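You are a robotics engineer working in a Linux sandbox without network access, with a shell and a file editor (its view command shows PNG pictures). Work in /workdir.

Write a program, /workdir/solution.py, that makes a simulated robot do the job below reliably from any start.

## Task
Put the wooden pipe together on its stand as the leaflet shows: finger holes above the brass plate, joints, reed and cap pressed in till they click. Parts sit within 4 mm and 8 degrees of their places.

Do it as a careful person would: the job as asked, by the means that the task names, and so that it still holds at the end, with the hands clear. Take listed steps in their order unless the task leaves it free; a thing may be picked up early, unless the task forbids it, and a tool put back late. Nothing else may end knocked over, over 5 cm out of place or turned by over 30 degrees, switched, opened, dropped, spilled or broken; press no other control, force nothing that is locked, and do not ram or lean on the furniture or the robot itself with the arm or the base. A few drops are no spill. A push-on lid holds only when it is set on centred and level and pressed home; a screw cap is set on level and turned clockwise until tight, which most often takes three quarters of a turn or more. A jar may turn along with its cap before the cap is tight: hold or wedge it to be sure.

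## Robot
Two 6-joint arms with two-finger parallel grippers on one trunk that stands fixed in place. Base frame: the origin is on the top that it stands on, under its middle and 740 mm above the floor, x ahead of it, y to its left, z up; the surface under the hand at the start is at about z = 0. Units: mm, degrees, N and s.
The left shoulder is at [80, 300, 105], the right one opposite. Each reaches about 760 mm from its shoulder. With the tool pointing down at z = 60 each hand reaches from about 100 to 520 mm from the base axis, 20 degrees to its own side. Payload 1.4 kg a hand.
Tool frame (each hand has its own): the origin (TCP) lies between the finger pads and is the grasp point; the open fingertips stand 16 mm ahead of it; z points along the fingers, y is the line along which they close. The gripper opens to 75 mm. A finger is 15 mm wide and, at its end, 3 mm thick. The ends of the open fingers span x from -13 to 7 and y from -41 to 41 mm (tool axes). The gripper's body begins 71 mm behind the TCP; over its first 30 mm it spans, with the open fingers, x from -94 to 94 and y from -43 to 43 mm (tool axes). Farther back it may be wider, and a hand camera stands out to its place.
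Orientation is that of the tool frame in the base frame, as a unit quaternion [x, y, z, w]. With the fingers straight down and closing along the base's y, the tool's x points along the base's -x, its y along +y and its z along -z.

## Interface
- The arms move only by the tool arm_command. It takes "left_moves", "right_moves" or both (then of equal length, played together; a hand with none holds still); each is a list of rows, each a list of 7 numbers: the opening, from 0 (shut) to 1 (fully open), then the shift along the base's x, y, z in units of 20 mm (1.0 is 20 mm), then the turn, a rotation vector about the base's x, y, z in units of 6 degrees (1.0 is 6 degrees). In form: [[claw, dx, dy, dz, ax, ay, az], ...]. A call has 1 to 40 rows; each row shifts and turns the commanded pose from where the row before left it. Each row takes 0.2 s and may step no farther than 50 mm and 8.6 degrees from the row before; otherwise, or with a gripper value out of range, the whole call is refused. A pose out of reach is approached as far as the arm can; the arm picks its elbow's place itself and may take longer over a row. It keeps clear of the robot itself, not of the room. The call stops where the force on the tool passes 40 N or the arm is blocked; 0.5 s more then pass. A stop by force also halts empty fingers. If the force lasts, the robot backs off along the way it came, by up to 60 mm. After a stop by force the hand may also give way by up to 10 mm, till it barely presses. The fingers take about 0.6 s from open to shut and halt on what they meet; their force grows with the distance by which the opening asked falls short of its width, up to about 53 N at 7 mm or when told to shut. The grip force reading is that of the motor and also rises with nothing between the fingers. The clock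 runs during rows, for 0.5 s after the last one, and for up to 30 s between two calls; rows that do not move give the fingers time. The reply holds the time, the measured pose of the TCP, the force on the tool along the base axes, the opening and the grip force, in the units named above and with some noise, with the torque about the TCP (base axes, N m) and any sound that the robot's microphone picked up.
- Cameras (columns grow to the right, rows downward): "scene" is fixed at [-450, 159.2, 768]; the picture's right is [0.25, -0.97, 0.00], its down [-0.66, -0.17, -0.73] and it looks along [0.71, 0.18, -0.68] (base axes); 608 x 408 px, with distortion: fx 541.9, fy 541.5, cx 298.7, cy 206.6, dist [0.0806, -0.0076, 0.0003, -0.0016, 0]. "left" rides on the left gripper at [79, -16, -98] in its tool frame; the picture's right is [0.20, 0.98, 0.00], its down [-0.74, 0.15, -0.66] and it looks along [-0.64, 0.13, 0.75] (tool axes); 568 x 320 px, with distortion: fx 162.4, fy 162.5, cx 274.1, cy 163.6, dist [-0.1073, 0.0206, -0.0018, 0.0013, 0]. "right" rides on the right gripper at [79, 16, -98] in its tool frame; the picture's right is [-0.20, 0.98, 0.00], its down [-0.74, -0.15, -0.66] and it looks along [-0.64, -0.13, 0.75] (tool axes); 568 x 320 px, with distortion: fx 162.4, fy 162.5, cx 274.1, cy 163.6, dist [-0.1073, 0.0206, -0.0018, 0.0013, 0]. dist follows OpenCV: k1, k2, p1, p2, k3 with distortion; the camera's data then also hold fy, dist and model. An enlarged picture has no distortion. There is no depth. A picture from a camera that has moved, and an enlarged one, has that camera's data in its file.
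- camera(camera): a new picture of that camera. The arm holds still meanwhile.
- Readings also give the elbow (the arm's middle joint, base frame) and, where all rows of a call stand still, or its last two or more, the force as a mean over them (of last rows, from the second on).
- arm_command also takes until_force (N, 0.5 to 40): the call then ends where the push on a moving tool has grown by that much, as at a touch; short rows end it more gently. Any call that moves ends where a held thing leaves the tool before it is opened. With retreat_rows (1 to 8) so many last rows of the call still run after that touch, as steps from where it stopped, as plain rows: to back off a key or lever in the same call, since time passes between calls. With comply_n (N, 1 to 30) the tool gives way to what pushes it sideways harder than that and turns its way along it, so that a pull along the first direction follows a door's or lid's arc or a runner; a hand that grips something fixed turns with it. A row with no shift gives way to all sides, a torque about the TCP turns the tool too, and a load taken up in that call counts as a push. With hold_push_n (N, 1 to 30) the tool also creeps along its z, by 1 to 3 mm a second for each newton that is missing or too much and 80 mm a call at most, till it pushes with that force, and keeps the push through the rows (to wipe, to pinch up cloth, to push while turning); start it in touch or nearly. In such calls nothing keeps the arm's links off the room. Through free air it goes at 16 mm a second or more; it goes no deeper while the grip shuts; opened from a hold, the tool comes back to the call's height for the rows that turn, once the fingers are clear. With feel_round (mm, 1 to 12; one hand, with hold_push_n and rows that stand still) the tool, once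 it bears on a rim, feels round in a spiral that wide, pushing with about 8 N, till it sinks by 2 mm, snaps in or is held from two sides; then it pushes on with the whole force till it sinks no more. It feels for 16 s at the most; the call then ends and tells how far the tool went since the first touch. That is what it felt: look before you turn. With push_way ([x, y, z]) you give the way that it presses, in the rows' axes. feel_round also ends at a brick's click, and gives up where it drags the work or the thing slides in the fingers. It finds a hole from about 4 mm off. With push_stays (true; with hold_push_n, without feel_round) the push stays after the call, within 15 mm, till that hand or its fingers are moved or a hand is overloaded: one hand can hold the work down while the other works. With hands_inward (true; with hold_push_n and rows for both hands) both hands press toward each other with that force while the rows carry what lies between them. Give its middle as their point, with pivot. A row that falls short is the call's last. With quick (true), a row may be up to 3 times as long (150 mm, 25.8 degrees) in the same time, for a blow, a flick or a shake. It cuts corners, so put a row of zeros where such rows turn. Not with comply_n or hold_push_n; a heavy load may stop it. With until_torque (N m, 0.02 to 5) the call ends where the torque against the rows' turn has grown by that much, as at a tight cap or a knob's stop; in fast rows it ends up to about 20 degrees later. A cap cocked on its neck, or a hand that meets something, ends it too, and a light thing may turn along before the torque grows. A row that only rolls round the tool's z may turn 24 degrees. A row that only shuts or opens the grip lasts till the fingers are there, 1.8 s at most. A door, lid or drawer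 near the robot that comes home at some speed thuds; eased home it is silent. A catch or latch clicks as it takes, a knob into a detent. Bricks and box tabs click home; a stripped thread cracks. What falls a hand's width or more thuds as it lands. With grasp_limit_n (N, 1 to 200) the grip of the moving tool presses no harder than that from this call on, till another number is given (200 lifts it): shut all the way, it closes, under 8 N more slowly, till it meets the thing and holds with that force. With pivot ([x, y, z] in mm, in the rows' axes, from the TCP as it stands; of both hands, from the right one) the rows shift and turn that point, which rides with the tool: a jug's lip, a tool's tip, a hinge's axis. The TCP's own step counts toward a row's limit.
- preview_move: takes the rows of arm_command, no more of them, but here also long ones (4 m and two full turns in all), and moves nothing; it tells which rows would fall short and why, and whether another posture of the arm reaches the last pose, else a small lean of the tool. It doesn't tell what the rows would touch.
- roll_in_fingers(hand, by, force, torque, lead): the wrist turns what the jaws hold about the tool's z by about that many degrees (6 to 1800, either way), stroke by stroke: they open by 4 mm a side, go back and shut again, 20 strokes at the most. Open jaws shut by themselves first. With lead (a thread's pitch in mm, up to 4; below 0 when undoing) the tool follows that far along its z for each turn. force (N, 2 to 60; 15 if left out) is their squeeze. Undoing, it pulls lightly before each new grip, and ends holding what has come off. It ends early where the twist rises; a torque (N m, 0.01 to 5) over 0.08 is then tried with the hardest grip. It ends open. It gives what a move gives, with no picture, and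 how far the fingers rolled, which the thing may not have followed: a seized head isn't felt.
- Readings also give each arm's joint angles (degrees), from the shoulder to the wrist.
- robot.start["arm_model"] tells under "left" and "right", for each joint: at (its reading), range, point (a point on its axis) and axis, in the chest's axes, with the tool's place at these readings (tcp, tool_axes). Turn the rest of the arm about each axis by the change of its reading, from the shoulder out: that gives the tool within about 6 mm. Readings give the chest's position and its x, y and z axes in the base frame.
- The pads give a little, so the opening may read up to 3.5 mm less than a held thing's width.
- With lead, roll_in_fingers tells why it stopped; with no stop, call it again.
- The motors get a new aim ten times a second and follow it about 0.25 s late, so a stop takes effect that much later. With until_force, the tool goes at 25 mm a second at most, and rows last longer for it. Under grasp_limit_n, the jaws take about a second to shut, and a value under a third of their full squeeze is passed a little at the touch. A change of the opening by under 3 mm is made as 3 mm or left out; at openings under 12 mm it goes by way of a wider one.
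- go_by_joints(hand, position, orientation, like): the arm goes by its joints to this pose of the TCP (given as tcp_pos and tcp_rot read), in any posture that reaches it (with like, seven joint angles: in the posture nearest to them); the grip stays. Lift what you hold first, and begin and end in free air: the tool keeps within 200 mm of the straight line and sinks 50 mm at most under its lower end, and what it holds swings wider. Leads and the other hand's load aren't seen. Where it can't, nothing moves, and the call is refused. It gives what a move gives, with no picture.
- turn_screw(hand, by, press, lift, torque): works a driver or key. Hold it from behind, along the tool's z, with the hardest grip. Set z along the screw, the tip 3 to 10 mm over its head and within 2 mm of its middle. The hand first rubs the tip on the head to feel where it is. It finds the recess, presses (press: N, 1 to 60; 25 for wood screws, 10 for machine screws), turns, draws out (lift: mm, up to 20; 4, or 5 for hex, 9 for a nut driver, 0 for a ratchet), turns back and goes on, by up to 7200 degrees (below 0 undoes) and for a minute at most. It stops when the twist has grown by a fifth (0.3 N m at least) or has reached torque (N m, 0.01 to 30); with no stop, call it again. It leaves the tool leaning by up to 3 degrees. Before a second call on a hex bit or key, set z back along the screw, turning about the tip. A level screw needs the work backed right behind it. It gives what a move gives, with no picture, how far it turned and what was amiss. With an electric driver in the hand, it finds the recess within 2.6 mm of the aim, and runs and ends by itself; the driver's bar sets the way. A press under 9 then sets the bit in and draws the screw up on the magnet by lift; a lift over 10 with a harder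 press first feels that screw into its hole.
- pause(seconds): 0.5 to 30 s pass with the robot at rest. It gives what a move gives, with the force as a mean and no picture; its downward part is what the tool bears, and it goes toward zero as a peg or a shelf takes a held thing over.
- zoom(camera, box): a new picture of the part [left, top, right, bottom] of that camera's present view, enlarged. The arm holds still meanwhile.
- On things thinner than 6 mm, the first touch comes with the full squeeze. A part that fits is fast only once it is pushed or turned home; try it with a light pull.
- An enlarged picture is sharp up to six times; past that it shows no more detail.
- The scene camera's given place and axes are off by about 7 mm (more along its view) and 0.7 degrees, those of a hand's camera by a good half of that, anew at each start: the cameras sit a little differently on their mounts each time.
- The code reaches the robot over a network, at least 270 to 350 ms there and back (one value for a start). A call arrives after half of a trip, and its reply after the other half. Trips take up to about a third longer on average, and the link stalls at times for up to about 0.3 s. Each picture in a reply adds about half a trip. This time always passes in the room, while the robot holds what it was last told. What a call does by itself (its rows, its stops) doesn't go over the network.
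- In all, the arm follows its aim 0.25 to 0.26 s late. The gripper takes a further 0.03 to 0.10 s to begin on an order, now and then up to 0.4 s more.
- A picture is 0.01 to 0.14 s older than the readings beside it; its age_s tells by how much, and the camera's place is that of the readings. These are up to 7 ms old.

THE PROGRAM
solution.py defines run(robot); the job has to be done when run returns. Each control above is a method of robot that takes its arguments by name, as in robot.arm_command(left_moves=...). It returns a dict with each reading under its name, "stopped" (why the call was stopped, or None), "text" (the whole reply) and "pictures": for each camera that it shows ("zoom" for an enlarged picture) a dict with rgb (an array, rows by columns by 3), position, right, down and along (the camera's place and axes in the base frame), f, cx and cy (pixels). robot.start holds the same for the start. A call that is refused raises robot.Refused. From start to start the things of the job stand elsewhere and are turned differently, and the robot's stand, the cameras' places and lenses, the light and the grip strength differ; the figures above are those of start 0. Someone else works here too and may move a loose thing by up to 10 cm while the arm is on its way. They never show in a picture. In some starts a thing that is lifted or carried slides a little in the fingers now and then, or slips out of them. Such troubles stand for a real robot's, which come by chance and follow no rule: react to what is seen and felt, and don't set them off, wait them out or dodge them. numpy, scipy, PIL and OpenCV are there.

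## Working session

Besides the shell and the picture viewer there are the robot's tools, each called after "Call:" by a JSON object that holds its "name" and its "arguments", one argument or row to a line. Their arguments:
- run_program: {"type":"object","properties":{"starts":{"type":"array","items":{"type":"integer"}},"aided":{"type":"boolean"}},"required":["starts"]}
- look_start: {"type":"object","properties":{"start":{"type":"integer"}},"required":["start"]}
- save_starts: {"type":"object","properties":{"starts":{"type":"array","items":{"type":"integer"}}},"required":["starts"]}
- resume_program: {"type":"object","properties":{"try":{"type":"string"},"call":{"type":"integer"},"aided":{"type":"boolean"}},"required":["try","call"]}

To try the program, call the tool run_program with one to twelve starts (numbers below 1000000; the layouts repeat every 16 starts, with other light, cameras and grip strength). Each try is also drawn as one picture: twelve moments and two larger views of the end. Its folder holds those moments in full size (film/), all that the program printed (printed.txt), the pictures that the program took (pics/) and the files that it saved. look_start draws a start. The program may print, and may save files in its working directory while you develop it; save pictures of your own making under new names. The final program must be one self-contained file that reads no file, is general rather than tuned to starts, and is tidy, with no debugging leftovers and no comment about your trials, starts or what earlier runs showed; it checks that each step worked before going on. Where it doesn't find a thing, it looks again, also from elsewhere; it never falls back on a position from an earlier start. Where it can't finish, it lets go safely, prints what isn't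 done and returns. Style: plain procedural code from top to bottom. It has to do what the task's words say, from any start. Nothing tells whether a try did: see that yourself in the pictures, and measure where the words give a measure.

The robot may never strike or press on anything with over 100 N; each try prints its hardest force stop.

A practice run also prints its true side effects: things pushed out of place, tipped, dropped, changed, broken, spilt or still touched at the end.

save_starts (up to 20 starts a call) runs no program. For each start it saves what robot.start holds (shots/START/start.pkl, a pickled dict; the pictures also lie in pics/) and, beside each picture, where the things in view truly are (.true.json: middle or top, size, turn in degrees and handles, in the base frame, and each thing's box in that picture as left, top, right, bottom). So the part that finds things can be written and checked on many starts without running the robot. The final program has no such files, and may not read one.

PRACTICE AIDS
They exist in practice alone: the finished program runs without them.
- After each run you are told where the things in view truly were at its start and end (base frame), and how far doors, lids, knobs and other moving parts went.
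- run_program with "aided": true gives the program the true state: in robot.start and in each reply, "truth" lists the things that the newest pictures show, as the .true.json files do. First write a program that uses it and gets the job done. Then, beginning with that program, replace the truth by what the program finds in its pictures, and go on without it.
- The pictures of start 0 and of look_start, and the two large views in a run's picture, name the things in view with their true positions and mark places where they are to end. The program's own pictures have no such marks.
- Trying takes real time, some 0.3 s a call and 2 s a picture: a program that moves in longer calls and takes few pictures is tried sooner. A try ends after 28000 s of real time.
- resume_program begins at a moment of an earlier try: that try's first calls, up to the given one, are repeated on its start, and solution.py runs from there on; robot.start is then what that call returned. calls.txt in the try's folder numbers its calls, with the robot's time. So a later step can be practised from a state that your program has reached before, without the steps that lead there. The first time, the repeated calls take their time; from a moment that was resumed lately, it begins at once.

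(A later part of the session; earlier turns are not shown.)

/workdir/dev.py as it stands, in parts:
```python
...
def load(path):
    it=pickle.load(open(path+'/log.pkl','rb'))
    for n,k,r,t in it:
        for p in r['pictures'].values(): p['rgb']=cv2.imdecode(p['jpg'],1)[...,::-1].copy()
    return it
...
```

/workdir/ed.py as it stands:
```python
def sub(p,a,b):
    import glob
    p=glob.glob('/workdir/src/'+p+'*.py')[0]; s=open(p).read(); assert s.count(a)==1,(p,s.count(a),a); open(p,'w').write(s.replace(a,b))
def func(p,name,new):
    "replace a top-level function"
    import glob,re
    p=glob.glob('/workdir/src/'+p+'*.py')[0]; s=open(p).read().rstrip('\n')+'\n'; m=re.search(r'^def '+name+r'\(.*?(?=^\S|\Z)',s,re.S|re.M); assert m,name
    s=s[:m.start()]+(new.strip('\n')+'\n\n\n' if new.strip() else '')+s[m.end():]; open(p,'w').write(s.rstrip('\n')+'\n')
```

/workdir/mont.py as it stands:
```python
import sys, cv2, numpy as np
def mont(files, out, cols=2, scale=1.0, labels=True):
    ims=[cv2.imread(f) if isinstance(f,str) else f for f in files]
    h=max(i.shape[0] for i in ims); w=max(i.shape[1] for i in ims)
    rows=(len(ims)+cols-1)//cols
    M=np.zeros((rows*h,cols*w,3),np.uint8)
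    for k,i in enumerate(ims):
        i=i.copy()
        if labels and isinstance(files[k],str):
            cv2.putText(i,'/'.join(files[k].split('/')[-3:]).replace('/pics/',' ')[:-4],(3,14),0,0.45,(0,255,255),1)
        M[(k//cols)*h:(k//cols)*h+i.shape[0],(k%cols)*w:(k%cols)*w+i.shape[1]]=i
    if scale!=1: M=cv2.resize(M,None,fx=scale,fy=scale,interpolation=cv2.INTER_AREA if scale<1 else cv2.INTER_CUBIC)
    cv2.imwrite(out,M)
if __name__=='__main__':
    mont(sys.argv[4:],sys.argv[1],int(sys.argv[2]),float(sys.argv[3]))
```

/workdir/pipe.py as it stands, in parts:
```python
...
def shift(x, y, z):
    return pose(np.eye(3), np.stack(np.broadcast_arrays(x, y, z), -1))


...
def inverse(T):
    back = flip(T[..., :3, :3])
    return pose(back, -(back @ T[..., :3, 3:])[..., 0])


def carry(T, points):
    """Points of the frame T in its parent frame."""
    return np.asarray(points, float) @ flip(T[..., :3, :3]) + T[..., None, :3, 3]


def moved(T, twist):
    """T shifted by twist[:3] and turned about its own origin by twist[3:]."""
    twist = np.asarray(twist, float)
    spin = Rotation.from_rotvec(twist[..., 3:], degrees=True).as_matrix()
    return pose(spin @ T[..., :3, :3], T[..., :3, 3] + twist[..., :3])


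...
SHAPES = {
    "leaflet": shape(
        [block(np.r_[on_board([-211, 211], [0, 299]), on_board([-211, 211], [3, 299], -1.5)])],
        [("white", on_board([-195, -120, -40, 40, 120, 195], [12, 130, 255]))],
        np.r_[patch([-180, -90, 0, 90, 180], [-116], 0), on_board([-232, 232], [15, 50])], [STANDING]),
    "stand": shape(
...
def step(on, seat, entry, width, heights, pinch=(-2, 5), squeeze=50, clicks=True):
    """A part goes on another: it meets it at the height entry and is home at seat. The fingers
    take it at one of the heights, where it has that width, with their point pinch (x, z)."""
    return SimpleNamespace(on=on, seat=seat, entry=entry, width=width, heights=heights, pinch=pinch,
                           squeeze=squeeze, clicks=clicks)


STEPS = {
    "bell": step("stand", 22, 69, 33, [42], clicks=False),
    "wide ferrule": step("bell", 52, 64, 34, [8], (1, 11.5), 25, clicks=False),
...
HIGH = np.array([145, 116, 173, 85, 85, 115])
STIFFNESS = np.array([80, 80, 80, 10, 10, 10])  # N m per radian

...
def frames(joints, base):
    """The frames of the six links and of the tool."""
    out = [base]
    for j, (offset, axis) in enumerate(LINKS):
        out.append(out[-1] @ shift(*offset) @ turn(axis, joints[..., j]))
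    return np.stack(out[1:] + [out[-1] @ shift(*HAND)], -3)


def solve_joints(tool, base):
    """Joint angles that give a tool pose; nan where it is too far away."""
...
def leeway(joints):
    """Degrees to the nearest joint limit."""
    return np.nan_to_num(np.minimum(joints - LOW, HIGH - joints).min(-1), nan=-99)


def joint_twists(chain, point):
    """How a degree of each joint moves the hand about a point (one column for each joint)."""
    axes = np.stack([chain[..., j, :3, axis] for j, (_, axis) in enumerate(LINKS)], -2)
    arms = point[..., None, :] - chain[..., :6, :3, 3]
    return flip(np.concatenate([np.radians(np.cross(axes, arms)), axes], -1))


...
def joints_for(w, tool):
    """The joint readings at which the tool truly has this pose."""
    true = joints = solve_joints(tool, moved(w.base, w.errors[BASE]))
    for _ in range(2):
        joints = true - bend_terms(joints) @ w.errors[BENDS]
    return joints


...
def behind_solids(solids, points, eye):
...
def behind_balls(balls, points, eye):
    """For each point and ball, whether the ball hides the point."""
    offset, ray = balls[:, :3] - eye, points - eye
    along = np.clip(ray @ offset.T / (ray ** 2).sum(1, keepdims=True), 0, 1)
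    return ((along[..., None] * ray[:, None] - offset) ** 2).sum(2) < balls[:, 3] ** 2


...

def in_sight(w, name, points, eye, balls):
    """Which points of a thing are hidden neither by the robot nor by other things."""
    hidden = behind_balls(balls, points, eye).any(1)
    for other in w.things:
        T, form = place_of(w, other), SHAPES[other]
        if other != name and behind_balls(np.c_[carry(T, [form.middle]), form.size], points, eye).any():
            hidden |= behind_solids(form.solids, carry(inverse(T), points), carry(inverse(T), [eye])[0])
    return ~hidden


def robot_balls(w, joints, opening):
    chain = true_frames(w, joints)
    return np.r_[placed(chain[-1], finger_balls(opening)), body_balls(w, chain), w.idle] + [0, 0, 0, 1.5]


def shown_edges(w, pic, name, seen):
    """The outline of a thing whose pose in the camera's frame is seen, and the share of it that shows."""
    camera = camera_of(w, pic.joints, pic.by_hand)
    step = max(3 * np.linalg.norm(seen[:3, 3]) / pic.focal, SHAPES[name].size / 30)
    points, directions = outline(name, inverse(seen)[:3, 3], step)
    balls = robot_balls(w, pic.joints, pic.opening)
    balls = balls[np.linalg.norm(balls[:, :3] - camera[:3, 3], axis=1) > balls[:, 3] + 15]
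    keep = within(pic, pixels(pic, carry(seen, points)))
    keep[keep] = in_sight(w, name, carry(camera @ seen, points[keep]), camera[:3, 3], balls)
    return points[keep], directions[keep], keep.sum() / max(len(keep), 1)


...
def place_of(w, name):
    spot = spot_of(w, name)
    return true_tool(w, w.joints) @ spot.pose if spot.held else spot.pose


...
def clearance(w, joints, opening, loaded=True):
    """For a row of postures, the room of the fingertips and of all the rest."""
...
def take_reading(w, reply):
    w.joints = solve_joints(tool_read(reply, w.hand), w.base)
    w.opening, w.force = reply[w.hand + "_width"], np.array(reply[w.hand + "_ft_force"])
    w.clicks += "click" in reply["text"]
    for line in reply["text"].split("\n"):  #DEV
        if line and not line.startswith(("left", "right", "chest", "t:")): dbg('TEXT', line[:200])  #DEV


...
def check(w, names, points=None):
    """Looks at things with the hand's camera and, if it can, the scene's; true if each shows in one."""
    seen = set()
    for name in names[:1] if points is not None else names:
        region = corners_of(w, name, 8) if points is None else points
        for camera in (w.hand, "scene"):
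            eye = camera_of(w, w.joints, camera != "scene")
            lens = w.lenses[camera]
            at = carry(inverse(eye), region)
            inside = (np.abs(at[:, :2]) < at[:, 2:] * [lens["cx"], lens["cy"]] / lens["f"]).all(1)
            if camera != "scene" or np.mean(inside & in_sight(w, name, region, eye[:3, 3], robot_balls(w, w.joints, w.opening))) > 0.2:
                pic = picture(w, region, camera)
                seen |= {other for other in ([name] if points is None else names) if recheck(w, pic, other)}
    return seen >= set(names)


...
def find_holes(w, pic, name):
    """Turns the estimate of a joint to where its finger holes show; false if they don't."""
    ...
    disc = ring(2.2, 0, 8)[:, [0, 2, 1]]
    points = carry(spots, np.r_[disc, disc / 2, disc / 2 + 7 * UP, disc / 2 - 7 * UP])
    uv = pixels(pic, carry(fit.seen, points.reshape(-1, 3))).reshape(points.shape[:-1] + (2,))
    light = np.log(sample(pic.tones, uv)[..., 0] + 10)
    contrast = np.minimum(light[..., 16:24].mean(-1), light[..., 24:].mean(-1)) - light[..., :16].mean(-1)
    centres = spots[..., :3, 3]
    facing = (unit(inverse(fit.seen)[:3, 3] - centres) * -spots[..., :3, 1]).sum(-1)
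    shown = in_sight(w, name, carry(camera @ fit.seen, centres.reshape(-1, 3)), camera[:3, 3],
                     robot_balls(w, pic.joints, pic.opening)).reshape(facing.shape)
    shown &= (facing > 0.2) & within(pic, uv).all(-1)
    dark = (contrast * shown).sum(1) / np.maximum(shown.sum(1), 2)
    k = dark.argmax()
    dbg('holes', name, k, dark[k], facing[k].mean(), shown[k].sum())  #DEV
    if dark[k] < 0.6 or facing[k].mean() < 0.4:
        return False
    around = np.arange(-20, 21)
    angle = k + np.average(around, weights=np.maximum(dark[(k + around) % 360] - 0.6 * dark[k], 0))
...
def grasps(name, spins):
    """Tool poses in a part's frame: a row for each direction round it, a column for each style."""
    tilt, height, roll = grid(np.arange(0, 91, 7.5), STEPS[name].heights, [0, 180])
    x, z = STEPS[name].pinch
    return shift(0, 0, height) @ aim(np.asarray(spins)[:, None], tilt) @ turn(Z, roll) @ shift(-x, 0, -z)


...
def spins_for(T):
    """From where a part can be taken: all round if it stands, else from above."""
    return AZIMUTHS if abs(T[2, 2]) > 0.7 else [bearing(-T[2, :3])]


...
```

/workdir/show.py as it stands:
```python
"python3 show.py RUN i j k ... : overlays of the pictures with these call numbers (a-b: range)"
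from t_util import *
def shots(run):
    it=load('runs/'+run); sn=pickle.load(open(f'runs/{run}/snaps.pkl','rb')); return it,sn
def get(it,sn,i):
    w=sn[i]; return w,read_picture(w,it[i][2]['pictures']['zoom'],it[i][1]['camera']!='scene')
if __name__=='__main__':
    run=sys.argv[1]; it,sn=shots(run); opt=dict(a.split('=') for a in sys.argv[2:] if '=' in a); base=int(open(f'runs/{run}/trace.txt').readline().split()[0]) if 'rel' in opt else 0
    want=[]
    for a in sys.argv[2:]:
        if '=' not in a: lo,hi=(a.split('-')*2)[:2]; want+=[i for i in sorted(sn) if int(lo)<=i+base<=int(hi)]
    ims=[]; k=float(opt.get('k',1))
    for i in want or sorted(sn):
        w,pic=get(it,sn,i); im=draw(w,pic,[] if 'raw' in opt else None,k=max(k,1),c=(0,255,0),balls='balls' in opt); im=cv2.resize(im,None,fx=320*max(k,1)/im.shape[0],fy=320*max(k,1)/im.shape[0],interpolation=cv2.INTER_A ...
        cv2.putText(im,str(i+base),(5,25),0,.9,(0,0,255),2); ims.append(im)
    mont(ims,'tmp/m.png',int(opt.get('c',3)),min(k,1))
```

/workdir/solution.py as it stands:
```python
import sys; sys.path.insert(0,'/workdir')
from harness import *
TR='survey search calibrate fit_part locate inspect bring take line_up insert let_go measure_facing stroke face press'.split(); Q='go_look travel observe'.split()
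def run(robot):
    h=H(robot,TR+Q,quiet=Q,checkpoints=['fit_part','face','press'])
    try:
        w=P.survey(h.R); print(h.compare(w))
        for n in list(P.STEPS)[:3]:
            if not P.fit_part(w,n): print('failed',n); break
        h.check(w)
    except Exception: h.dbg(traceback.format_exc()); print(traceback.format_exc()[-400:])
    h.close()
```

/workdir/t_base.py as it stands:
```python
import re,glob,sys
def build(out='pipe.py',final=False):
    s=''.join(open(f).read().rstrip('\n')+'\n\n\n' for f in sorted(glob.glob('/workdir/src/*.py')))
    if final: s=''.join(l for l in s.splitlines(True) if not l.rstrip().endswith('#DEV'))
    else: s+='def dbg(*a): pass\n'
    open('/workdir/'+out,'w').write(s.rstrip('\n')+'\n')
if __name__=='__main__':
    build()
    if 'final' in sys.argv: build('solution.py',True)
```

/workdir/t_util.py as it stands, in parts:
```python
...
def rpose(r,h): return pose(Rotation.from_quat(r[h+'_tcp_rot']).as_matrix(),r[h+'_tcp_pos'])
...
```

```bash
cd /workdir && grep -v -E "go_look|travel.*True|seek" runs/008_start4/trace.txt | cut -c1-190 | sed -n '12,200p' | grep -v lower | cut -c1-5,13-
```

```text
  23     twins stand 14.82 10.88 11.10 10.95
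  23   search({..},[285.0 392.2   0.0],300,25)
  26     observe(<pic>) -> [stand,bell,cap]
  29     observe(<pic>) -> [rack,thick joint,reed]
  29    -> True
  29  -> 
  29 VS TRUTH leafl 3.3/-0.5 t0 y0|stand 0.8/0.2 t0 y-0|rack 5.5/0.0 t0 y-180|bell 1.4/-0.1 t0|wide  3.9/-0.1 t0|thick 1.9/-0.0 t2|narro 1.1/-0.0 t0|slim  2.4/-0.5 t0|reed 2.8/-0.5 t0
  29 CHECKPOINT 29 fit_part
  29 fit_part(bell)
  29   locate(bell)
  29     inspect(bell)
  32       recheck bell hand 1.34 1.32 322 surprise 2.51 [-0.0 -0.5  0.0 -0.1  0.0  1.0]
  35       recheck bell hand 1.35 1.38 372 surprise 1.02 [ 0.0 -0.3  0.0 -0.1 -0.0 -2.6]
  35      -> True
  35    -> True
  35   bring(bell)
  35     plan bell -3.28 pick -1.60 put -1.65 spin 50 az 40 tilt 22.50 roll 0 feasible 138 263
  35     take(bell,T[-2.4 -2.9 45.9])
  39       recheck bell hand 1.39 1.33 386 surprise 3.56 [ 0.1 -0.0 -0.0  0.0 -0.1 -0.2]
  40       recheck bell scene 1.25 1.25 308 surprise 1.81 [-1.1  0.1  0.0  0.0 -0.0  0.0]
  46       gripped 31.90 [1.1 0.4 0.1 0.0 0.0 0.1]
  46      -> True
  48     recheck bell hand 1.52 1.52 329 surprise 0.25 [ 0.7  0.9  0.2  0.5 -0.7 -0.1]
  51     recheck bell hand 1.48 1.49 330 surprise 0.11 [ 0.1  0.0 -0.1 -0.1  0.0  0.0]
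  52     recheck bell scene 1.46 1.50 210 surprise 6.66 [ 0.9 -0.8  0.3  0.2  0.3 -0.1]
  52     insert(bell,-10)
  52       line_up(bell,-10,75)
  53         recheck bell hand 1.49 1.51 176 surprise 0.76 [ 0.1 -0.0 -0.1 -0.1 -0.0  0.0]
  53         recheck stand hand 1.53 1.53 67 surprise 1.60 [ 0.2 -0.0  0.0  0.0 -0.0 -0.0]
  54         recheck bell scene 1.36 1.46 209 surprise 4.77 [ 0.7 -0.5  0.2  0.1  0.1 -0.1]
  54         recheck stand scene 1.50 1.50 122 surprise 0.27 [ 0.2  0.0 -0.0  0.0  0.0  0.0]
  54         miss [ -0.4   0.7 -14.7  -0.0  -0.3   0.1]
  57        -> True
  73       bear 2 [-0.2 -0.6 -0.6 -0.1 -0.0 -0.0] F [-3.3 -0.7 13.0] w 31.80 0 True
  74       bear 3 [-0.6 -1.0 -1.8 -0.1 -0.0 -0.0] F [-3.5  0.5 19.3] w 31.80 0 True
  75       eased [ 0.7 -0.7  0.1  0.2  0.0 -0.2] F [-3.5 -2.5  4.5]
  75      -> True
  75     let_go(bell,[3,3,3,2,2,5])
  77    -> True
  77   inspect(bell,20)
  80     recheck bell hand 1.38 1.38 356 surprise 0.35 [ 0.8 -0.5 -0.1 -0.5 -1.0 -0.0]
  83     recheck bell hand 1.24 1.42 326 surprise 16.80 [-0.6  0.5  1.4  0.2  0.2 -0.3]
  83    -> True
  83   height bell 23.98 22
  83  -> True
  83 CHECKPOINT 83 fit_part
  83 fit_part(wide ferrule)
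  83   locate(wide ferrule)
  83     inspect(wide ferrule)
  86       recheck wide ferrule hand 1.39 1.39 291 surprise 22.87 [-4.3  3.0  0.0 -0.1 -0.2 -0.9]
  89       recheck wide ferrule hand 1.40 1.41 304 surprise 2.09 [ 0.2 -0.4 -0.1 -0.0 -0.2 -1.9]
  89      -> True
  89    -> True
  89   bring(wide ferrule)
  89     plan wide ferrule -0.92 pick -0.55 put -0.33 spin 130 az 40 tilt 22.50 roll 0 feasible 167 265
  89     take(wide ferrule,T[ 2.2 -2.7 19.0])
  93       recheck wide ferrule hand 1.43 1.43 502 surprise 10.32 [ 0.1 -0.3  0.1 -0.0 -0.0  0.5]
  94       recheck wide ferrule scene 1.46 1.48 193 surprise 0.73 [ 0.0 -0.1  0.0  0.0  0.0  0.6]
  99       gripped 32.70 [ 0.6 -0.1 -0.3 -0.1  0.2 -0.2]
  99      -> True
 101     recheck wide ferrule hand 1.59 1.59 412 surprise 0.33 [-0.3  0.1  1.3 -0.1 -0.4 -0.0]
 102     recheck wide ferrule scene FAIL 0 0 None
 105     recheck wide ferrule hand 1.65 1.65 415 surprise 0.03 [-0.1 -0.0  0.1 -0.0  0.0  0.0]
 106     recheck wide ferrule scene 1.46 1.50 114 surprise 1.68 [ 0.1 -0.1  0.0  0.0  0.1 -0.0]
 106     insert(wide ferrule,-90)
 106       line_up(wide ferrule,-90,70)
 107         recheck wide ferrule hand 1.60 1.60 337 surprise 0.02 [ 0.0  0.0  0.0 -0.0 -0.0 -0.0]
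 107         recheck bell hand 1.24 1.26 233 surprise 1.54 [-0.0  0.0 -0.1 -0.0 -0.0  0.1]
 108         recheck wide ferrule scene 1.49 1.50 118 surprise 1.25 [ 0.1 -0.0  0.0  0.0  0.1 -0.0]
 108         recheck bell scene 1.24 1.21 254 surprise 3.71 [ 0.0  0.0 -0.1 -0.0  0.1  1.5]
 108         miss [ -2.3  -1.0 -14.5   0.2   0.1   0.1]
 111         recheck wide ferrule hand 1.58 1.58 333 surprise 0.04 [-0.0  0.0 -0.0 -0.0 -0.0 -0.0]
 111         recheck bell hand 1.20 1.25 178 surprise 1.00 [ 0.0  0.1 -0.1  0.0 -0.0 -0.0]
 112         recheck wide ferrule scene 1.42 1.40 114 surprise 1.40 [ 0.1  0.0 -0.0  0.0  0.0 -0.0]
 112         recheck bell scene 1.31 1.29 247 surprise 1.95 [ 0.0  0.0 -0.1 -0.0  0.1  0.8]
 112         miss [-0.5 -0.1 -0.0  0.0 -0.1  0.2]
 116        -> True
 126       bear 2 [-0.1 -0.6 -0.8  0.0 -0.1 -0.0] F [0.4 0.6 9.7] w 32.90 0 True
 127       bear 3 [-0.2 -0.1 -2.2  0.1 -0.1  0.1] F [-0.8 -0.5 13.9] w 32.90 0 True
 128       eased [ 0.4 -0.2 -1.3  0.1 -0.1  0.1] F [1.0 2.4 1.7]
 128      -> True
 128     let_go(wide ferrule,[3,3,3,2,2,5])
 130    -> True
 130   inspect(wide ferrule,20)
 133     recheck wide ferrule hand 1.48 1.48 260 surprise 0.43 [ 0.3  0.1  1.7 -0.0 -0.6 -0.0]
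 136     recheck wide ferrule hand 1.66 1.67 308 surprise 1.57 [-0.5  0.1  0.1  0.0  0.1  0.0]
 136    -> True
 136   height wide ferrule 51.48 52
 136  -> True
 136 CHECKPOINT 136 fit_part
 136 fit_part(thick joint)
 136   locate(thick joint)
 136     inspect(thick joint)
 139       recheck thick joint hand 1.45 1.45 200 surprise 4.66 [ 0.0  0.9  0.1 -0.2 -0.2 -0.0]
 142       recheck thick joint hand 1.52 1.52 182 surprise 2.12 [ 0.2 -0.1  0.1 -0.1 -0.1  0.1]
 142       holes thick joint 0 0.00 0.01 0
 142       holes thick joint 0 0.00 -0.54 0
 142      -> True
 142    -> True
 142   bring(thick joint)
 142     plan thick joint -2.30 pick -0.87 put -1.25 spin 0.01 az 80 tilt 67.50 roll 180 feasible 23 383
 142     take(thick joint,T[-3.9 -0.0 58.8])
 146       recheck thick joint hand 1.32 1.33 241 surprise 6.84 [ 0.2  0.2  0.0 -0.0 -0.0 -0.0]
 147       recheck thick joint scene 1.20 1.21 226 surprise 2.16 [ 0.2  0.2  0.0 -0.0 -0.0  0.1]
 151       gripped 28.10 [ 0.5  0.0 -0.2 -0.1 -0.0 -0.1]
 151      -> True
 153     recheck thick joint hand 1.30 1.30 197 surprise 0.20 [-0.8  0.8  0.7 -0.2 -0.1 -0.1]
 154     recheck thick joint scene 1.16 1.18 189 surprise 0.56 [ 0.2 -0.1  0.1 -0.1 -0.1 -0.0]
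 157     recheck thick joint hand 1.21 1.21 199 surprise 0.20 [-0.1 -0.1  0.1  0.0  0.0  0.0]
 158     recheck thick joint scene 1.30 1.30 216 surprise 1.58 [ 0.2  0.3 -0.3  0.0 -0.1  0.0]
 158     insert(thick joint,79.99)
 158       line_up(thick joint,79.99,70)
 159         recheck thick joint hand 1.00 1.06 47 surprise 0.91 [ 0.0 -0.2  0.1 -0.1 -0.0 -0.0]
 159         recheck bell hand 1.22 1.25 72 surprise 2.61 [-0.0 -0.1  0.1 -0.0 -0.0 -0.0]
 160         recheck thick joint scene 1.24 1.24 167 surprise 0.79 [ 0.1  0.1 -0.1  0.0 -0.0 -0.0]
 160         recheck bell scene 1.35 1.30 288 surprise 1.55 [ 0.0  0.0 -0.0 -0.0  0.0  0.0]
 160         miss [ -1.7  -1.3 -12.1   1.0  -0.1   0.0]
 165         recheck thick joint hand 1.03 1.07 52 surprise 0.46 [-0.0 -0.1 -0.0 -0.0  0.0  0.0]
 165         recheck bell hand 1.28 1.29 69 surprise 2.03 [-0.0 -0.1  0.0 -0.0 -0.0 -0.2]
 166         recheck thick joint scene 1.21 1.22 192 surprise 0.49 [ 0.0  0.0 -0.1  0.0 -0.0  0.0]
 166         recheck bell scene 1.33 1.29 280 surprise 1.47 [ 0.0  0.0 -0.0 -0.0 -0.0 -0.0]
 166         miss [ 0.0 -0.3  0.4 -0.0  0.1 -0.2]
 169        -> True
 179       bear 2 [-0.1 -0.5 -2.6 -0.3 -0.2 -0.4] F [0.5 1.5 4.6] w 28.10 0 True
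 180       bear 3 [-0.4  0.5 -4.4 -0.2  0.2 -0.2] F [ 2.1 -2.7  6.9] w 28.10 0 True
 181       eased [ 0.5  0.7 -2.8  0.5  0.6  0.3] F [ 0.0 -1.6 -0.2]
 181      -> True
 181     let_go(thick joint,[3,3,3,2,2,5])
 183    -> True
 183   inspect(thick joint,20)
 186     recheck thick joint hand 1.28 1.28 237 surprise 1.50 [-0.4 -1.3  0.8 -1.6  0.9 -0.2]
 189     recheck thick joint hand 1.39 1.39 236 surprise 3.09 [-0.2  0.1 -0.4  0.0 -0.4 -2.9]
 189     holes thick joint 0 0.00 -0.97 0
 189     holes thick joint 0 0.00 -0.09 0
 189    -> True
 189   height thick joint 51.41 46.60
 189   CHECKPOINT 189 face
 189   face(thick joint)
 189     measure_facing(thick joint)
 192       recheck thick joint hand 1.22 1.22 236 surprise 2.11 [ 0.2 -0.4  0.1 -0.0 -0.1 -0.0]
 192       holes thick joint 0 0.00 -0.67 0
 193       recheck thick joint scene 1.39 1.39 234 surprise 0.77 [ 0.1 -0.0 -0.0 -0.1 -0.0  0.0]
 193       holes thick joint 0 0.00 0.09 0
 196       recheck thick joint hand 1.24 1.28 192 surprise 0.62 [ 0.0  0.1  0.1 -0.0  0.1  0.1]
 196       holes thick joint 0 0.00 0.61 0
 197       recheck thick joint scene 1.42 1.43 234 surprise 0.42 [ 0.1  0.0 -0.0 -0.0 -0.0  0.0]
 197       holes thick joint 147 0.00 0.20 1
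 200       recheck thick joint hand 1.36 1.38 230 surprise 0.27 [0.0 0.0 0.1 0.0 0.0 0.0]
 200       holes thick joint 0 0.00 -0.80 0
 201       recheck thick joint scene 1.23 1.24 136 surprise 0.37 [ 0.0  0.0 -0.0 -0.0 -0.0 -0.0]
 201       holes thick joint 102 0.02 0.51 2
 204       recheck thick joint hand 1.35 1.36 233 surprise 1.02 [ 0.1 -0.1 -0.0 -0.0 -0.0  0.1]
 204       holes thick joint 0 0.00 0.52 0
 205       recheck thick joint scene FAIL 0 0 None
 208       recheck thick joint hand 1.28 1.28 230 surprise 2.62 [-0.1  0.1 -0.0  0.0  0.0 -0.1]
 208       holes thick joint 0 0.00 0.24 0
 209       recheck thick joint scene 1.45 1.44 234 surprise 0.31 [ 0.0  0.0 -0.0  0.0 -0.0 -0.0]
 209       holes thick joint 23 0.01 0.30 3
 209      -> False
 209    -> False
 209   CHECKPOINT 209 press
 209   press(thick joint)
 209     press -1.97 az 320 tilt 30.00 [ 0.0  6.0  8.6 17.5  0.5 -0.3]
 209     take(thick joint,T[-3.2  2.7 83.3])
 213       recheck thick joint hand 1.36 1.38 235 surprise 2.06 [ 0.1 -0.1  0.0 -0.0  0.0 -0.0]
 214       recheck thick joint scene 1.45 1.44 234 surprise 0.28 [ 0.0  0.0 -0.0  0.0 -0.0 -0.0]
 220       gripped 26.70 [ 0.2 -0.3 -0.2 -0.1  0.2 -0.2]
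 220      -> True
```

View /workdir/runs/008_start4/film.png

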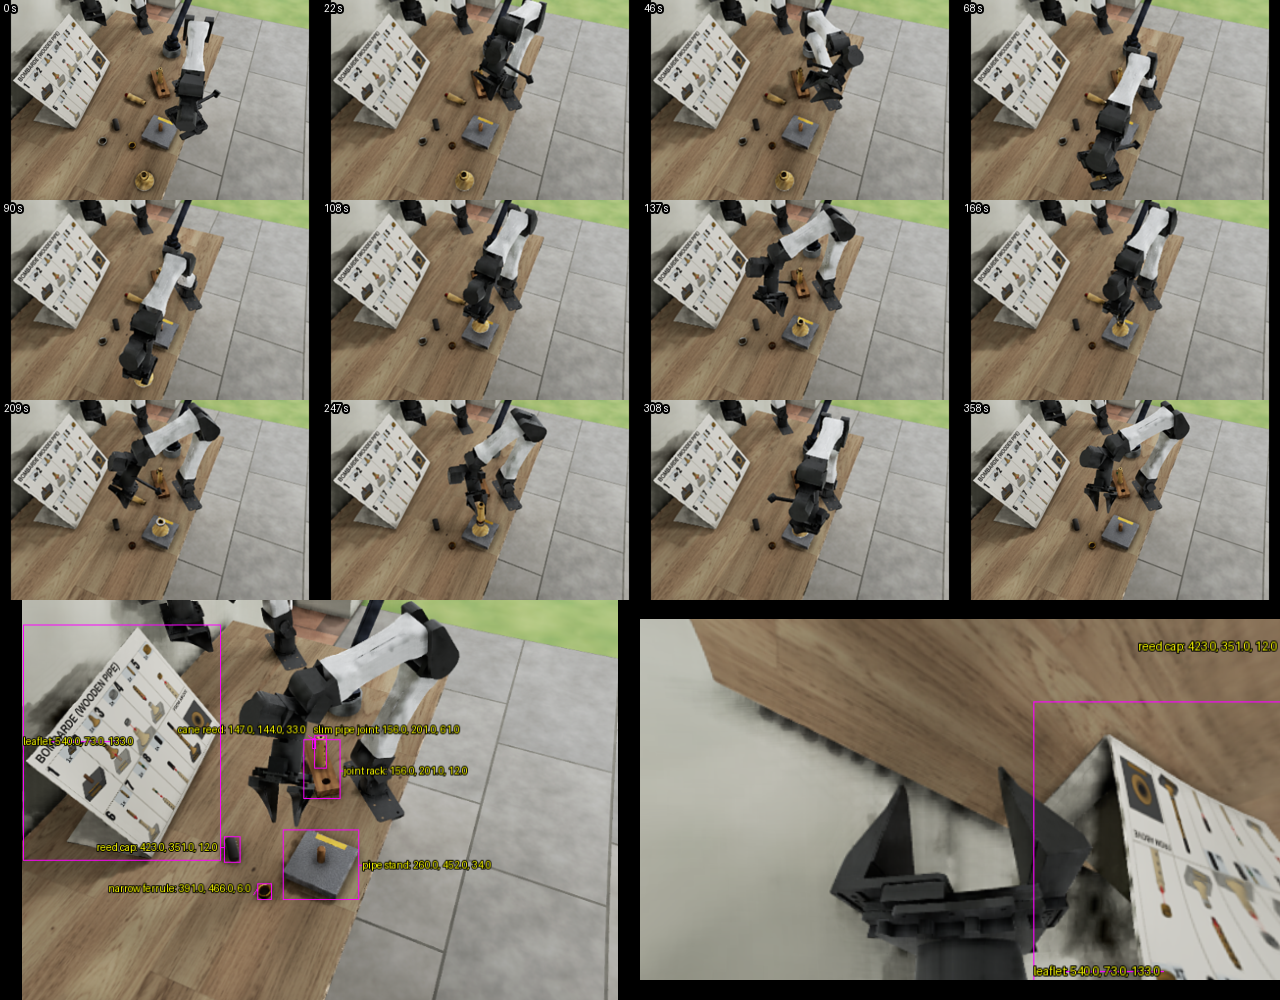

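```bash
cd /workdir && awk '$1>=220' runs/008_start4/trace.txt | cut -c1-5,13-230; awk '$1>=169 && $1<=181' runs/008_start4/trace.txt | grep lower| cut -c1-5,13-230; awk '$1>=57 && $1<=73' runs/008_start4/trace.txt | grep lower| tail -4 | cut -c1-5,13-230;  echo; grep -E "seek (cap|wide)|plan|height|twins" runs/008_start8/trace.txt | cut -c1-5,13-200; tail -8 runs/008_start8/trace.txt | cut -c1-5,13-200
```

```text
 220       gripped 26.70 [ 0.2 -0.3 -0.2 -0.1  0.2 -0.2]
 220      -> True
 221     bear 3 [-1.0 -0.2 -1.7 -0.0 -0.1  0.1] F [-0.9 -0.7  9.5] w 26.70 0 True
 222     TEXT heard: snap
 222     bear 6 [-0.2 -0.6 -8.1 -0.5  0.6  0.0] F [-2.0  0.3 14.0] w 26.70 0 True
 223     bear 9 [ -1.7  -1.3 -13.5  -0.2   0.2   0.4] F [-5.7 -3.4 31.5] w 26.70 0 True
 224     bear 12 [ -1.2  -0.4 -23.7  -0.7   0.9   0.6] F [-4.9 -2.6 31.2] w 27.30 0 True
 225     bear 15 [ -0.4   1.1 -38.1  -0.2   0.5   0.5] F [-3.0 -4.4 33.5] w 27.80 0 True
 226     bear 18 [ -0.4   1.0 -56.4  -0.0   0.6   0.5] F [-2.2 -1.7 35.2] w 28.60 0 True
 227     TEXT stops so far: 1, the hardest at 53 N
 227     TEXT stopped in row 2 (left hand): the force on the tool passed its limit at 53 N (the readings are from after the stop); the commanded pose is now the measured one
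 227     bear 21 [  3.6   5.4 -52.6   1.2  -1.3   0.6] F [-3.3 -3.4 13.4] w 28.60 0 False
 228     TEXT stops so far: 1, the hardest at 53 N
 228     eased [  4.8   4.3 -50.7   1.0  -1.1   0.3] F [-3.0 -2.5 10.1]
 228     let_go(thick joint,[3,3,3,2,2,5])
 229       TEXT stops so far: 1, the hardest at 53 N
 230       TEXT stops so far: 1, the hardest at 53 N
 230    -> False
 230   inspect(thick joint,20)
 232         TEXT stops so far: 1, the hardest at 53 N
 232       travel([ 58.2 -35.2 135.6  31.5  20.1  56.2]) -> True
 232     go_look([273.3 455.3  78.8],184.53,fn) -> True
 233     recheck thick joint hand FAIL 0.35 0.35 178
 235         TEXT stops so far: 1, the hardest at 53 N
 235       travel([  6.7 -24.5 126.0  39.5 -34.9 -24.0]) -> True
 235     go_look([273.3 455.3  78.8],184.53,fn) -> True
 236     recheck thick joint hand FAIL 0.44 0.44 186
 236    -> False
 236   height thick joint 0.87 46.60
 236  -> True
 236 CHECKPOINT 236 
 236 END cpu 26
 175       lower 61.50 [ 1.3  0.3 -0.2 -0.2  0.0 -0.0] F [-0.4  0.3 -0.2]
 176       lower 57.50 [1.2 0.5 0.8 0.3 0.3 0.1] F [-0.5 -0.1  1.6]
 177       lower 53.50 [ 0.9  1.8  3.3  0.8 -0.2  0.1] F [-0.2 -2.2  3.4]
 178       lower 49.50 [ 1.1  1.2  4.3  1.2 -0.2  0.2] F [-0.2 -0.9  4.1]
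  69       lower 30.28 [-0.1 -0.6 -0.0  0.1  0.0 -0.1] F [ 0.9  1.2 -0.1]
  70       lower 26.28 [0.1 0.5 0.7 0.0 0.0 0.0] F [-1.0  0.1  0.5]
  71       lower 22.28 [ 0.3 -0.3  0.6  0.1  0.1 -0.2] F [-0.7  0.7  2.0]
  72       lower 21 [-0.1 -0.2  1.6  0.1  0.0  0.0] F [-0.3 -1.1  4.3]

   6     seek cap 1.77 0.76 0.57 0.62 0.64 T[ 627.8 -423.3   12.0]
   6     seek wide ferrule 0.41 0.15 0.06 0.29 0.81 T[ 449.4 -160.7    0.0]
   9     seek wide ferrule 0.87 0.32 0.37 0.25 1.00 T[ 333.7 -578.2    0.0]
  12     seek wide ferrule 0.78 0.36 0.22 0.27 1.00 T[ 635.5 -270.4    0.0]
  15     seek wide ferrule 0.43 0.26 -0.01 0.26 0.90 T[ 639.6 -543.1    0.0]
  18     seek wide ferrule 0.75 0.31 0.23 0.31 1.00 T[ 92.7 185.1   0.0]
  21     seek wide ferrule 0.86 0.43 0.20 0.32 0.79 T[ 419.6 -625.6    0.0]
  24     seek wide ferrule 1.51 0.54 0.63 0.48 0.68 T[ 188.9 -161.5    0.0]
  24     twins stand 12.26 9.94 9.10 9.11
  36     plan bell -3.34 pick -1.61 put -1.70 spin 230 az 10 tilt 22.50 roll 0 feasible 246 173
  93   height bell 24.25 22
 102       seek wide ferrule 2.14 0.67 0.81 0.95 1.00 T[ 160.0 -183.0    0.0]
 108     plan wide ferrule -1.27 pick -0.85 put -0.40 spin 10 az 10 tilt 22.50 roll 0 feasible 195 176
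 146   height wide ferrule 51.62 52
 152     plan thick joint -inf pick -inf put -inf spin 0.00 az 0 tilt 0.00 roll 0 feasible 0 340
 152      -> True
 152    -> True
 152   bring(thick joint)
 152     plan thick joint -inf pick -inf put -inf spin 0.00 az 0 tilt 0.00 roll 0 feasible 0 340
 152    -> False
 152  -> False
 152 CHECKPOINT 152 
 152 END cpu 22
```

```bash
cd /workdir && export OMP_NUM_THREADS=1; cat > t_k.py <<'E'
from t_util import *
np.set_printoptions(precision=2)
def rows(run,lo,hi,show=True):
    it=load('runs/'+run); h=[k for n,a,r,t in it if n=='arm_command' for k in a if k.endswith('_moves')][0][:-6]; base=shift(60,300 if h=='left' else -300,105)
    cmd=rpose(it[0][2],h); out=[]
    for i,(n,a,r,t) in enumerate(it):
        if n!='arm_command': continue
        for row in a[h+'_moves']: cmd=moved(cmd,np.array(row[1:])*[20,20,20,6,6,6])
        T=rpose(r,h)
        if r['stopped']: cmd=T; continue
        q=solve_joints(T,base); dq=solve_joints(cmd,base)-q; ch=frames(q,base); J=joint_twists(ch,T[:3,3])
        tau=-(np.degrees(np.array(r[h+'_ft_force'])@J[:3])/1000+np.array(r[h+'_moment'])@J[3:])
        if lo<=i<=hi:
            out.append((dq,tau))
            if show: print(i,'dq',dq,'tau',tau,'F',np.array(r[h+'_ft_force']),'M',np.array(r[h+'_moment']))
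    return np.array(out)
if __name__=='__main__':
    rows('008_start4',72,75); rows('008_start4',176,181); rows('008_start4',220,226)
    o=rows('008_start4',0,226,False)
    for j in range(6): 
        k=np.polyfit(np.radians(o[:,0,j]),o[:,1,j],1); print(j,k,np.std(np.polyval(k,np.radians(o[:,0,j]))-o[:,1,j]))
E
python3 t_k.py
```

```text
72 dq [ 0.30  0.17  0.41 -0.55  0.27  0.12] tau [ 0.18  1.00  1.08  0.05 -0.17  0.05] F [-0.30 -1.10  4.30] M [-0.03 -0.07 -0.01]
73 dq [ 0.31  0.56  0.67  0.14  0.20  0.14] tau [-0.38  3.12  3.27  0.20  0.10  0.02] F [-3.30 -0.70 13.00] M [-0.02 -0.30  0.01]
74 dq [ 0.34  0.89  0.64  0.52  0.16  0.17] tau [-0.56  4.04  4.79  0.14  0.10 -0.05] F [-3.50  0.50 19.30] M [-0.48  0.02 -0.07]
75 dq [ 0.35  0.10  0.35 -0.41  0.20  0.08] tau [ 0.00  0.94  0.16 -0.75 -0.11  0.01] F [-3.50 -2.50  4.50] M [-0.09 -0.11 -0.04]
176 dq [-0.28 -0.59  0.41  0.35 -0.05 -0.50] tau [-0.06  0.21  0.21 -0.08  0.17 -0.03] F [-0.50 -0.10  1.60] M [-0.10  0.08  0.01]
177 dq [-0.42 -0.21  0.35  0.67  0.79 -0.86] tau [ 0.43  0.52  0.80  0.05  0.37 -0.03] F [-0.20 -2.20  3.40] M [-0.15  0.05 -0.02]
178 dq [-0.16 -0.58  0.69 -0.14  1.53  0.15] tau [ 0.19  0.62  0.90  0.03  0.53 -0.04] F [-0.20 -0.90  4.10] M [-0.14  0.06 -0.04]
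179 dq [-0.01 -0.00  0.29  1.28  3.19 -0.48] tau [-0.15  0.73  1.16  0.12  0.89 -0.03] F [ 0.50  1.50  4.60] M [ 0.09 -0.01 -0.08]
180 dq [-0.25  0.52  0.44  1.41  4.05 -1.14] tau [ 0.89  1.10  2.22  0.43  0.97 -0.06] F [ 2.10 -2.70  6.90] M [-0.10 -0.04 -0.04]
181 dq [-0.20 -0.64  0.54 -0.77  0.48  0.22] tau [ 0.29 -0.01  0.02  0.04 -0.03  0.02] F [ 0.00 -1.60 -0.20] M [ 0.03 -0.03  0.03]
220 dq [ 0.11 -0.57  0.29  0.28  0.04 -0.23] tau [-0.10  0.26  0.13 -0.10  0.05 -0.01] F [-0.90 -0.20  0.80] M [ 0.00 -0.03  0.00]
221 dq [-0.05  0.28  0.38  2.10 -0.01 -0.27] tau [-0.01  2.12  2.81  0.40  0.03 -0.00] F [-0.90 -0.70  9.50] M [-0.08  0.11  0.01]
222 dq [ 0.02  0.19  0.63  3.75  0.00 -0.23] tau [-0.40  3.26  4.31  0.76  0.21 -0.01] F [-2.00  0.30 14.00] M [-0.10 -0.02  0.03]
223 dq [ 0.09  1.15  1.29  4.88  0.30  0.19] tau [-0.22  7.53  9.20  1.11  0.07  0.04] F [-5.70 -3.40 31.50] M [-0.13 -0.11  0.02]
224 dq [ 0.06  0.88  1.67  6.44  0.55  0.54] tau [-0.30  7.43  9.24  1.28  0.18  0.03] F [-4.90 -2.60 31.20] M [-0.05 -0.11  0.06]
225 dq [-0.02  1.07  1.65  8.85  0.84  0.57] tau [ 0.26  7.92 10.12  1.64 -0.03  0.13] F [-3.00 -4.40 33.50] M [ 0.09  0.00  0.15]
226 dq [  0.05   1.06   1.87  11.04   1.26   0.78] tau [-0.17  8.08 11.01  2.17  0.20  0.10] F [-2.20 -1.70 35.20] M [-0.05  0.06  0.17]
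0 [-8.00 -0.01] 0.226689012584534
1 [ 147.98    0.49] 1.1437561047241525
2 [206.44  -0.14] 1.3744462435904656
3 [10.75 -0.00] 0.34083925989653435
4 [ 11.28   0.01] 0.11765088119734675
5 [ 1.53 -0.01] 0.04399465958608798
```

```bash
cd /workdir && export OMP_NUM_THREADS=1; python3 show.py 008_start4 139-142 159-160 186-209 c=5 k=0.6
```

```text
(no output)
```

View /workdir/tmp/m.png

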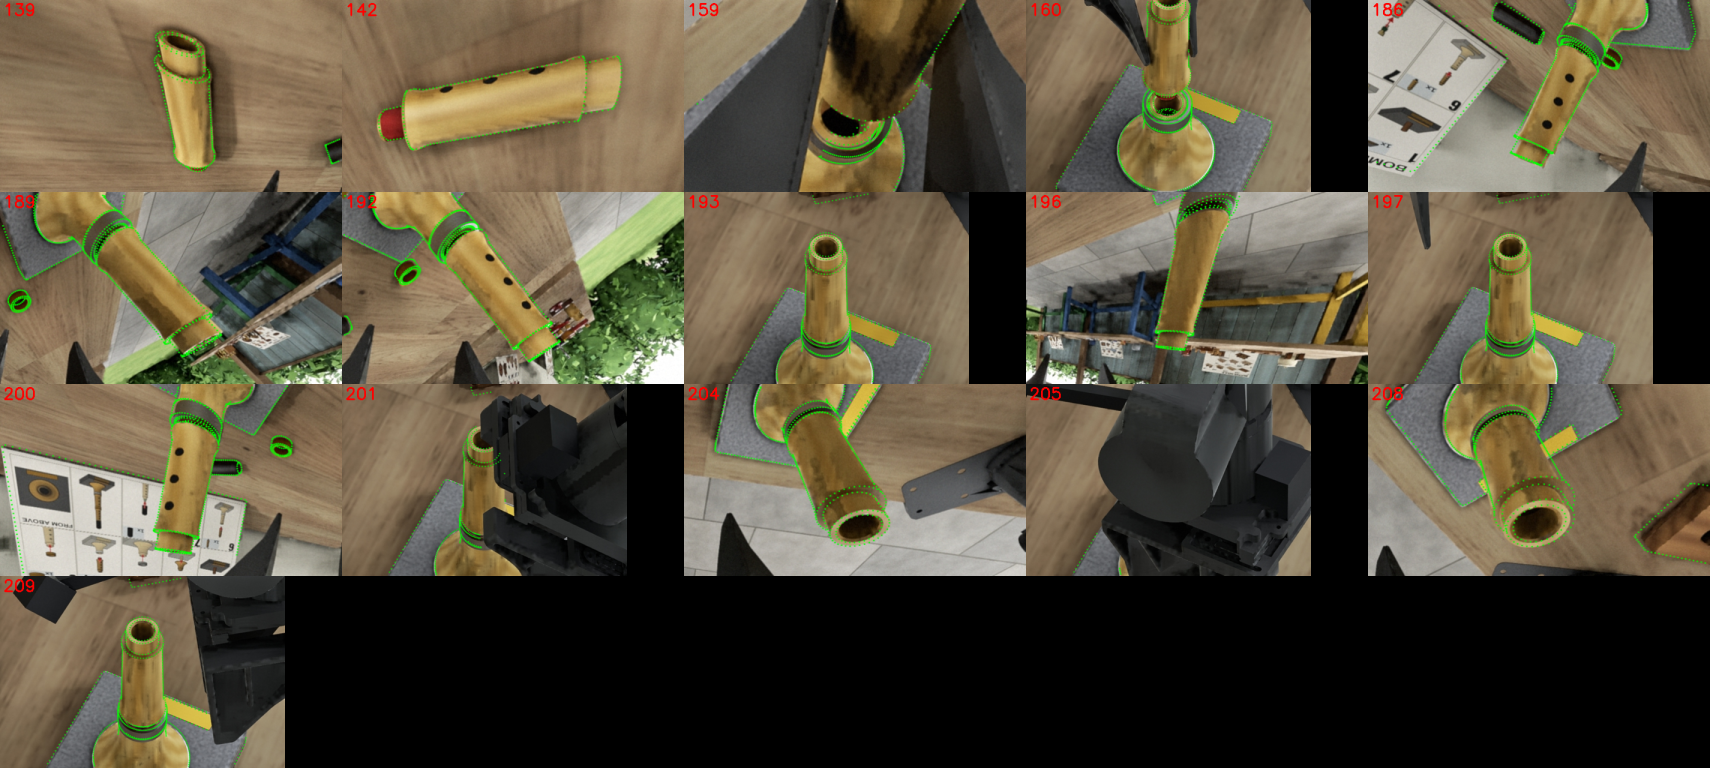

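```bash
cd /workdir && export OMP_NUM_THREADS=1; python3 - <<'E'
from ed import *
sub('c_','np.array([80, 80, 80, 10, 10, 10])','np.array([400, 400, 370, 11, 11, 11])')
sub('i_','''    w.clicks += "click" in reply["text"]
''','''    w.clicks += any(sound in reply["text"].partition("heard")[2] for sound in ("snap", "click"))
''')
sub('i_','("left", "right", "chest", "t:")','("left", "right", "chest", "t:", "stops so")')
func('e_','in_sight','''
def in_sight(w, name, points, eye, joints, opening):
    """Which points of a thing are hidden neither by the robot nor by other things."""
    balls = robot_balls(w, joints, opening)
    hidden = behind_balls(balls[np.linalg.norm(balls[:, :3] - eye, axis=1) > balls[:, 3] + 15], points, eye).any(1)
    for other in w.things:
        T, form = place_of(w, other), SHAPES[other]
        if other != name and behind_balls(np.c_[carry(T, [form.middle]), form.size], points, eye).any():
            hidden |= behind_solids(form.solids, carry(inverse(T), points), carry(inverse(T), [eye])[0])
    return ~hidden
''')
sub('e_','''    balls = robot_balls(w, pic.joints, pic.opening)
    balls = balls[np.linalg.norm(balls[:, :3] - camera[:3, 3], axis=1) > balls[:, 3] + 15]
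    keep = w''','''    keep = w''')
sub('e_','camera[:3, 3], balls)','camera[:3, 3], pic.joints, pic.opening)')
sub('k_','eye[:3, 3], robot_balls(w, w.joints, w.opening))','eye[:3, 3], w.joints, w.opening)')
sub('k_','robot_balls(w, pic.joints, pic.opening)).reshape','pic.joints, pic.opening).reshape')
sub('b_','step("stand", 22, 69','step("stand", 24, 69')
E
python3 t_base.py; cat > t_p.py <<'E'
from t_util import *
import pipe
pipe.dbg=print
w=pickle.load(open('runs/008_start8/w_152.pkl','rb')); name='thick joint'; T=place_of(w,name); print(T)
g=grasps(name,spins_for(T))[0]; tools=T@g
for k in range(len(g)):
    tilt=np.degrees(np.arccos(-g[k,2,2]))
    if tilt<59 or k%6>1: continue
    j=joints_for(w,np.array([tools[k],tools[k]@shift(0,0,-45),shift(0,0,40)@tools[k]])); print(k,tilt.round(),j[0],leeway(j),*clearance(w,j,43))
from show import *
it,sn=shots('008_start4')
for i in (142,186,189,192,193,196,200):
    w,pic=get(it,sn,i); w.sightings=[]; find_holes(w,pic,name)
E
python3 t_p.py
```

```text
[[   0.0    0.1   -1.0  261.1]
 [   0.0   -1.0   -0.1 -346.6]
 [  -1.0   -0.0   -0.0   15.8]
 [   0.0    0.0    0.0    1.0]]
48 60.0 [-64.0 -49.6 168.9  55.2 -28.3 111.5] [  3.5  10.9   2.9] [  2.6  21.3  21.3] [-20.8 -33.1 -20.1]
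49 60.0 [-29.4 -41.8 158.3  43.4 -17.5 -32.6] [ 14.7  22.2  23.4] [  1.5  20.6  20.6] [-17.2 -15.4 -17.2]
54 68.0 [-52.6 -48.6 165.2  56.6 -19.4 122.3] [-7.3  4.4 -7.7] [  2.6  23.2  21.4] [-17.0 -28.5 -17.4]
55 68.0 [-24.0 -33.9 153.8  45.3 -11.7 -29.1] [ 19.2  25.0  27.6] [  1.8  22.7  20.8] [-15.7 -17.6 -15.7]
60 75.0 [-42.5 -44.2 161.2  58.1 -11.6 131.4] [-16.4 -10.5 -16.7] [  2.8  24.8  21.6] [-12.2 -21.3 -12.2]
61 75.0 [-19.8 -25.9 149.2  48.0  -7.0 -26.1] [ 23.8  23.5  26.2] [  2.2  24.4  21.2] [-12.4 -16.4 -12.4]
66 83.0 [-34.2 -37.8 156.8  60.3  -5.2 138.9] [-23.9 -21.7 -24.1] [  3.1  25.9  21.9] [ -5.9 -11.6  -5.9]
67 83.0 [-16.5 -18.0 144.4  51.4  -3.4 -23.5] [ 28.6  21.0  22.8] [  2.8  25.7  21.7] [ -6.7 -10.2  -6.7]
72 90.0 [-27.7 -30.5 152.2  63.2  -0.3 145.1] [-30.1 -30.0 -30.2] [  3.6  26.1  22.0] [ 1.1  0.3  1.1]
73 90.0 [-14.0 -10.2 139.5  55.3  -0.4 -21.2] [ 29.7  17.8  19.1] [  3.6  26.1  22.0] [ 1.6  1.7  1.6]
holes thick joint 183 1.0760839780171711 0.47832104324052965 3
recheck thick joint hand 1.525717702494405 1.5257139484436189 183 surprise 1.4674463205271544 [-13.9   7.0   0.0  -0.0  -0.0  -4.0]
holes at -176.78069764234567 yaw 58.356153606448565 stand -48.49231979135024
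holes thick joint 179 1.2930054664611816 0.9645923723507711 3
recheck thick joint hand 1.26973802138964 1.26973802138964 237 surprise 1.6141617387628122 [-0.3  0.5  0.4  0.2 -0.7 -0.6]
holes at 179.6315229541683 yaw -100.71964918785766 stand -48.49231979135028
holes thick joint 229 0.012112140655517578 0.6496882129681855 3
holes thick joint 186 1.3020459810892742 0.6690576036419803 3
recheck thick joint hand 1.19463295985815 1.19463295985815 238 surprise 2.4024687220964327 [-0.7 -0.6  0.7 -0.2  0.5 -3.0]
holes at -175.13908037714316 yaw -100.69038758439245 stand -48.4923197913503
holes thick joint 0 0.0 0.08960054359235765 0
holes thick joint 28 0.0 0.18927043744295144 0
holes thick joint 182 1.2852685451507568 0.725161885372512 3
recheck thick joint hand 1.3532638404248831 1.3532638404248831 232 surprise 0.07895939810282597 [ 0.3  0.7  0.2  0.2 -1.3 -0.1]
holes at -177.7623967149833 yaw -100.33840263663254 stand -48.4923197913503
```

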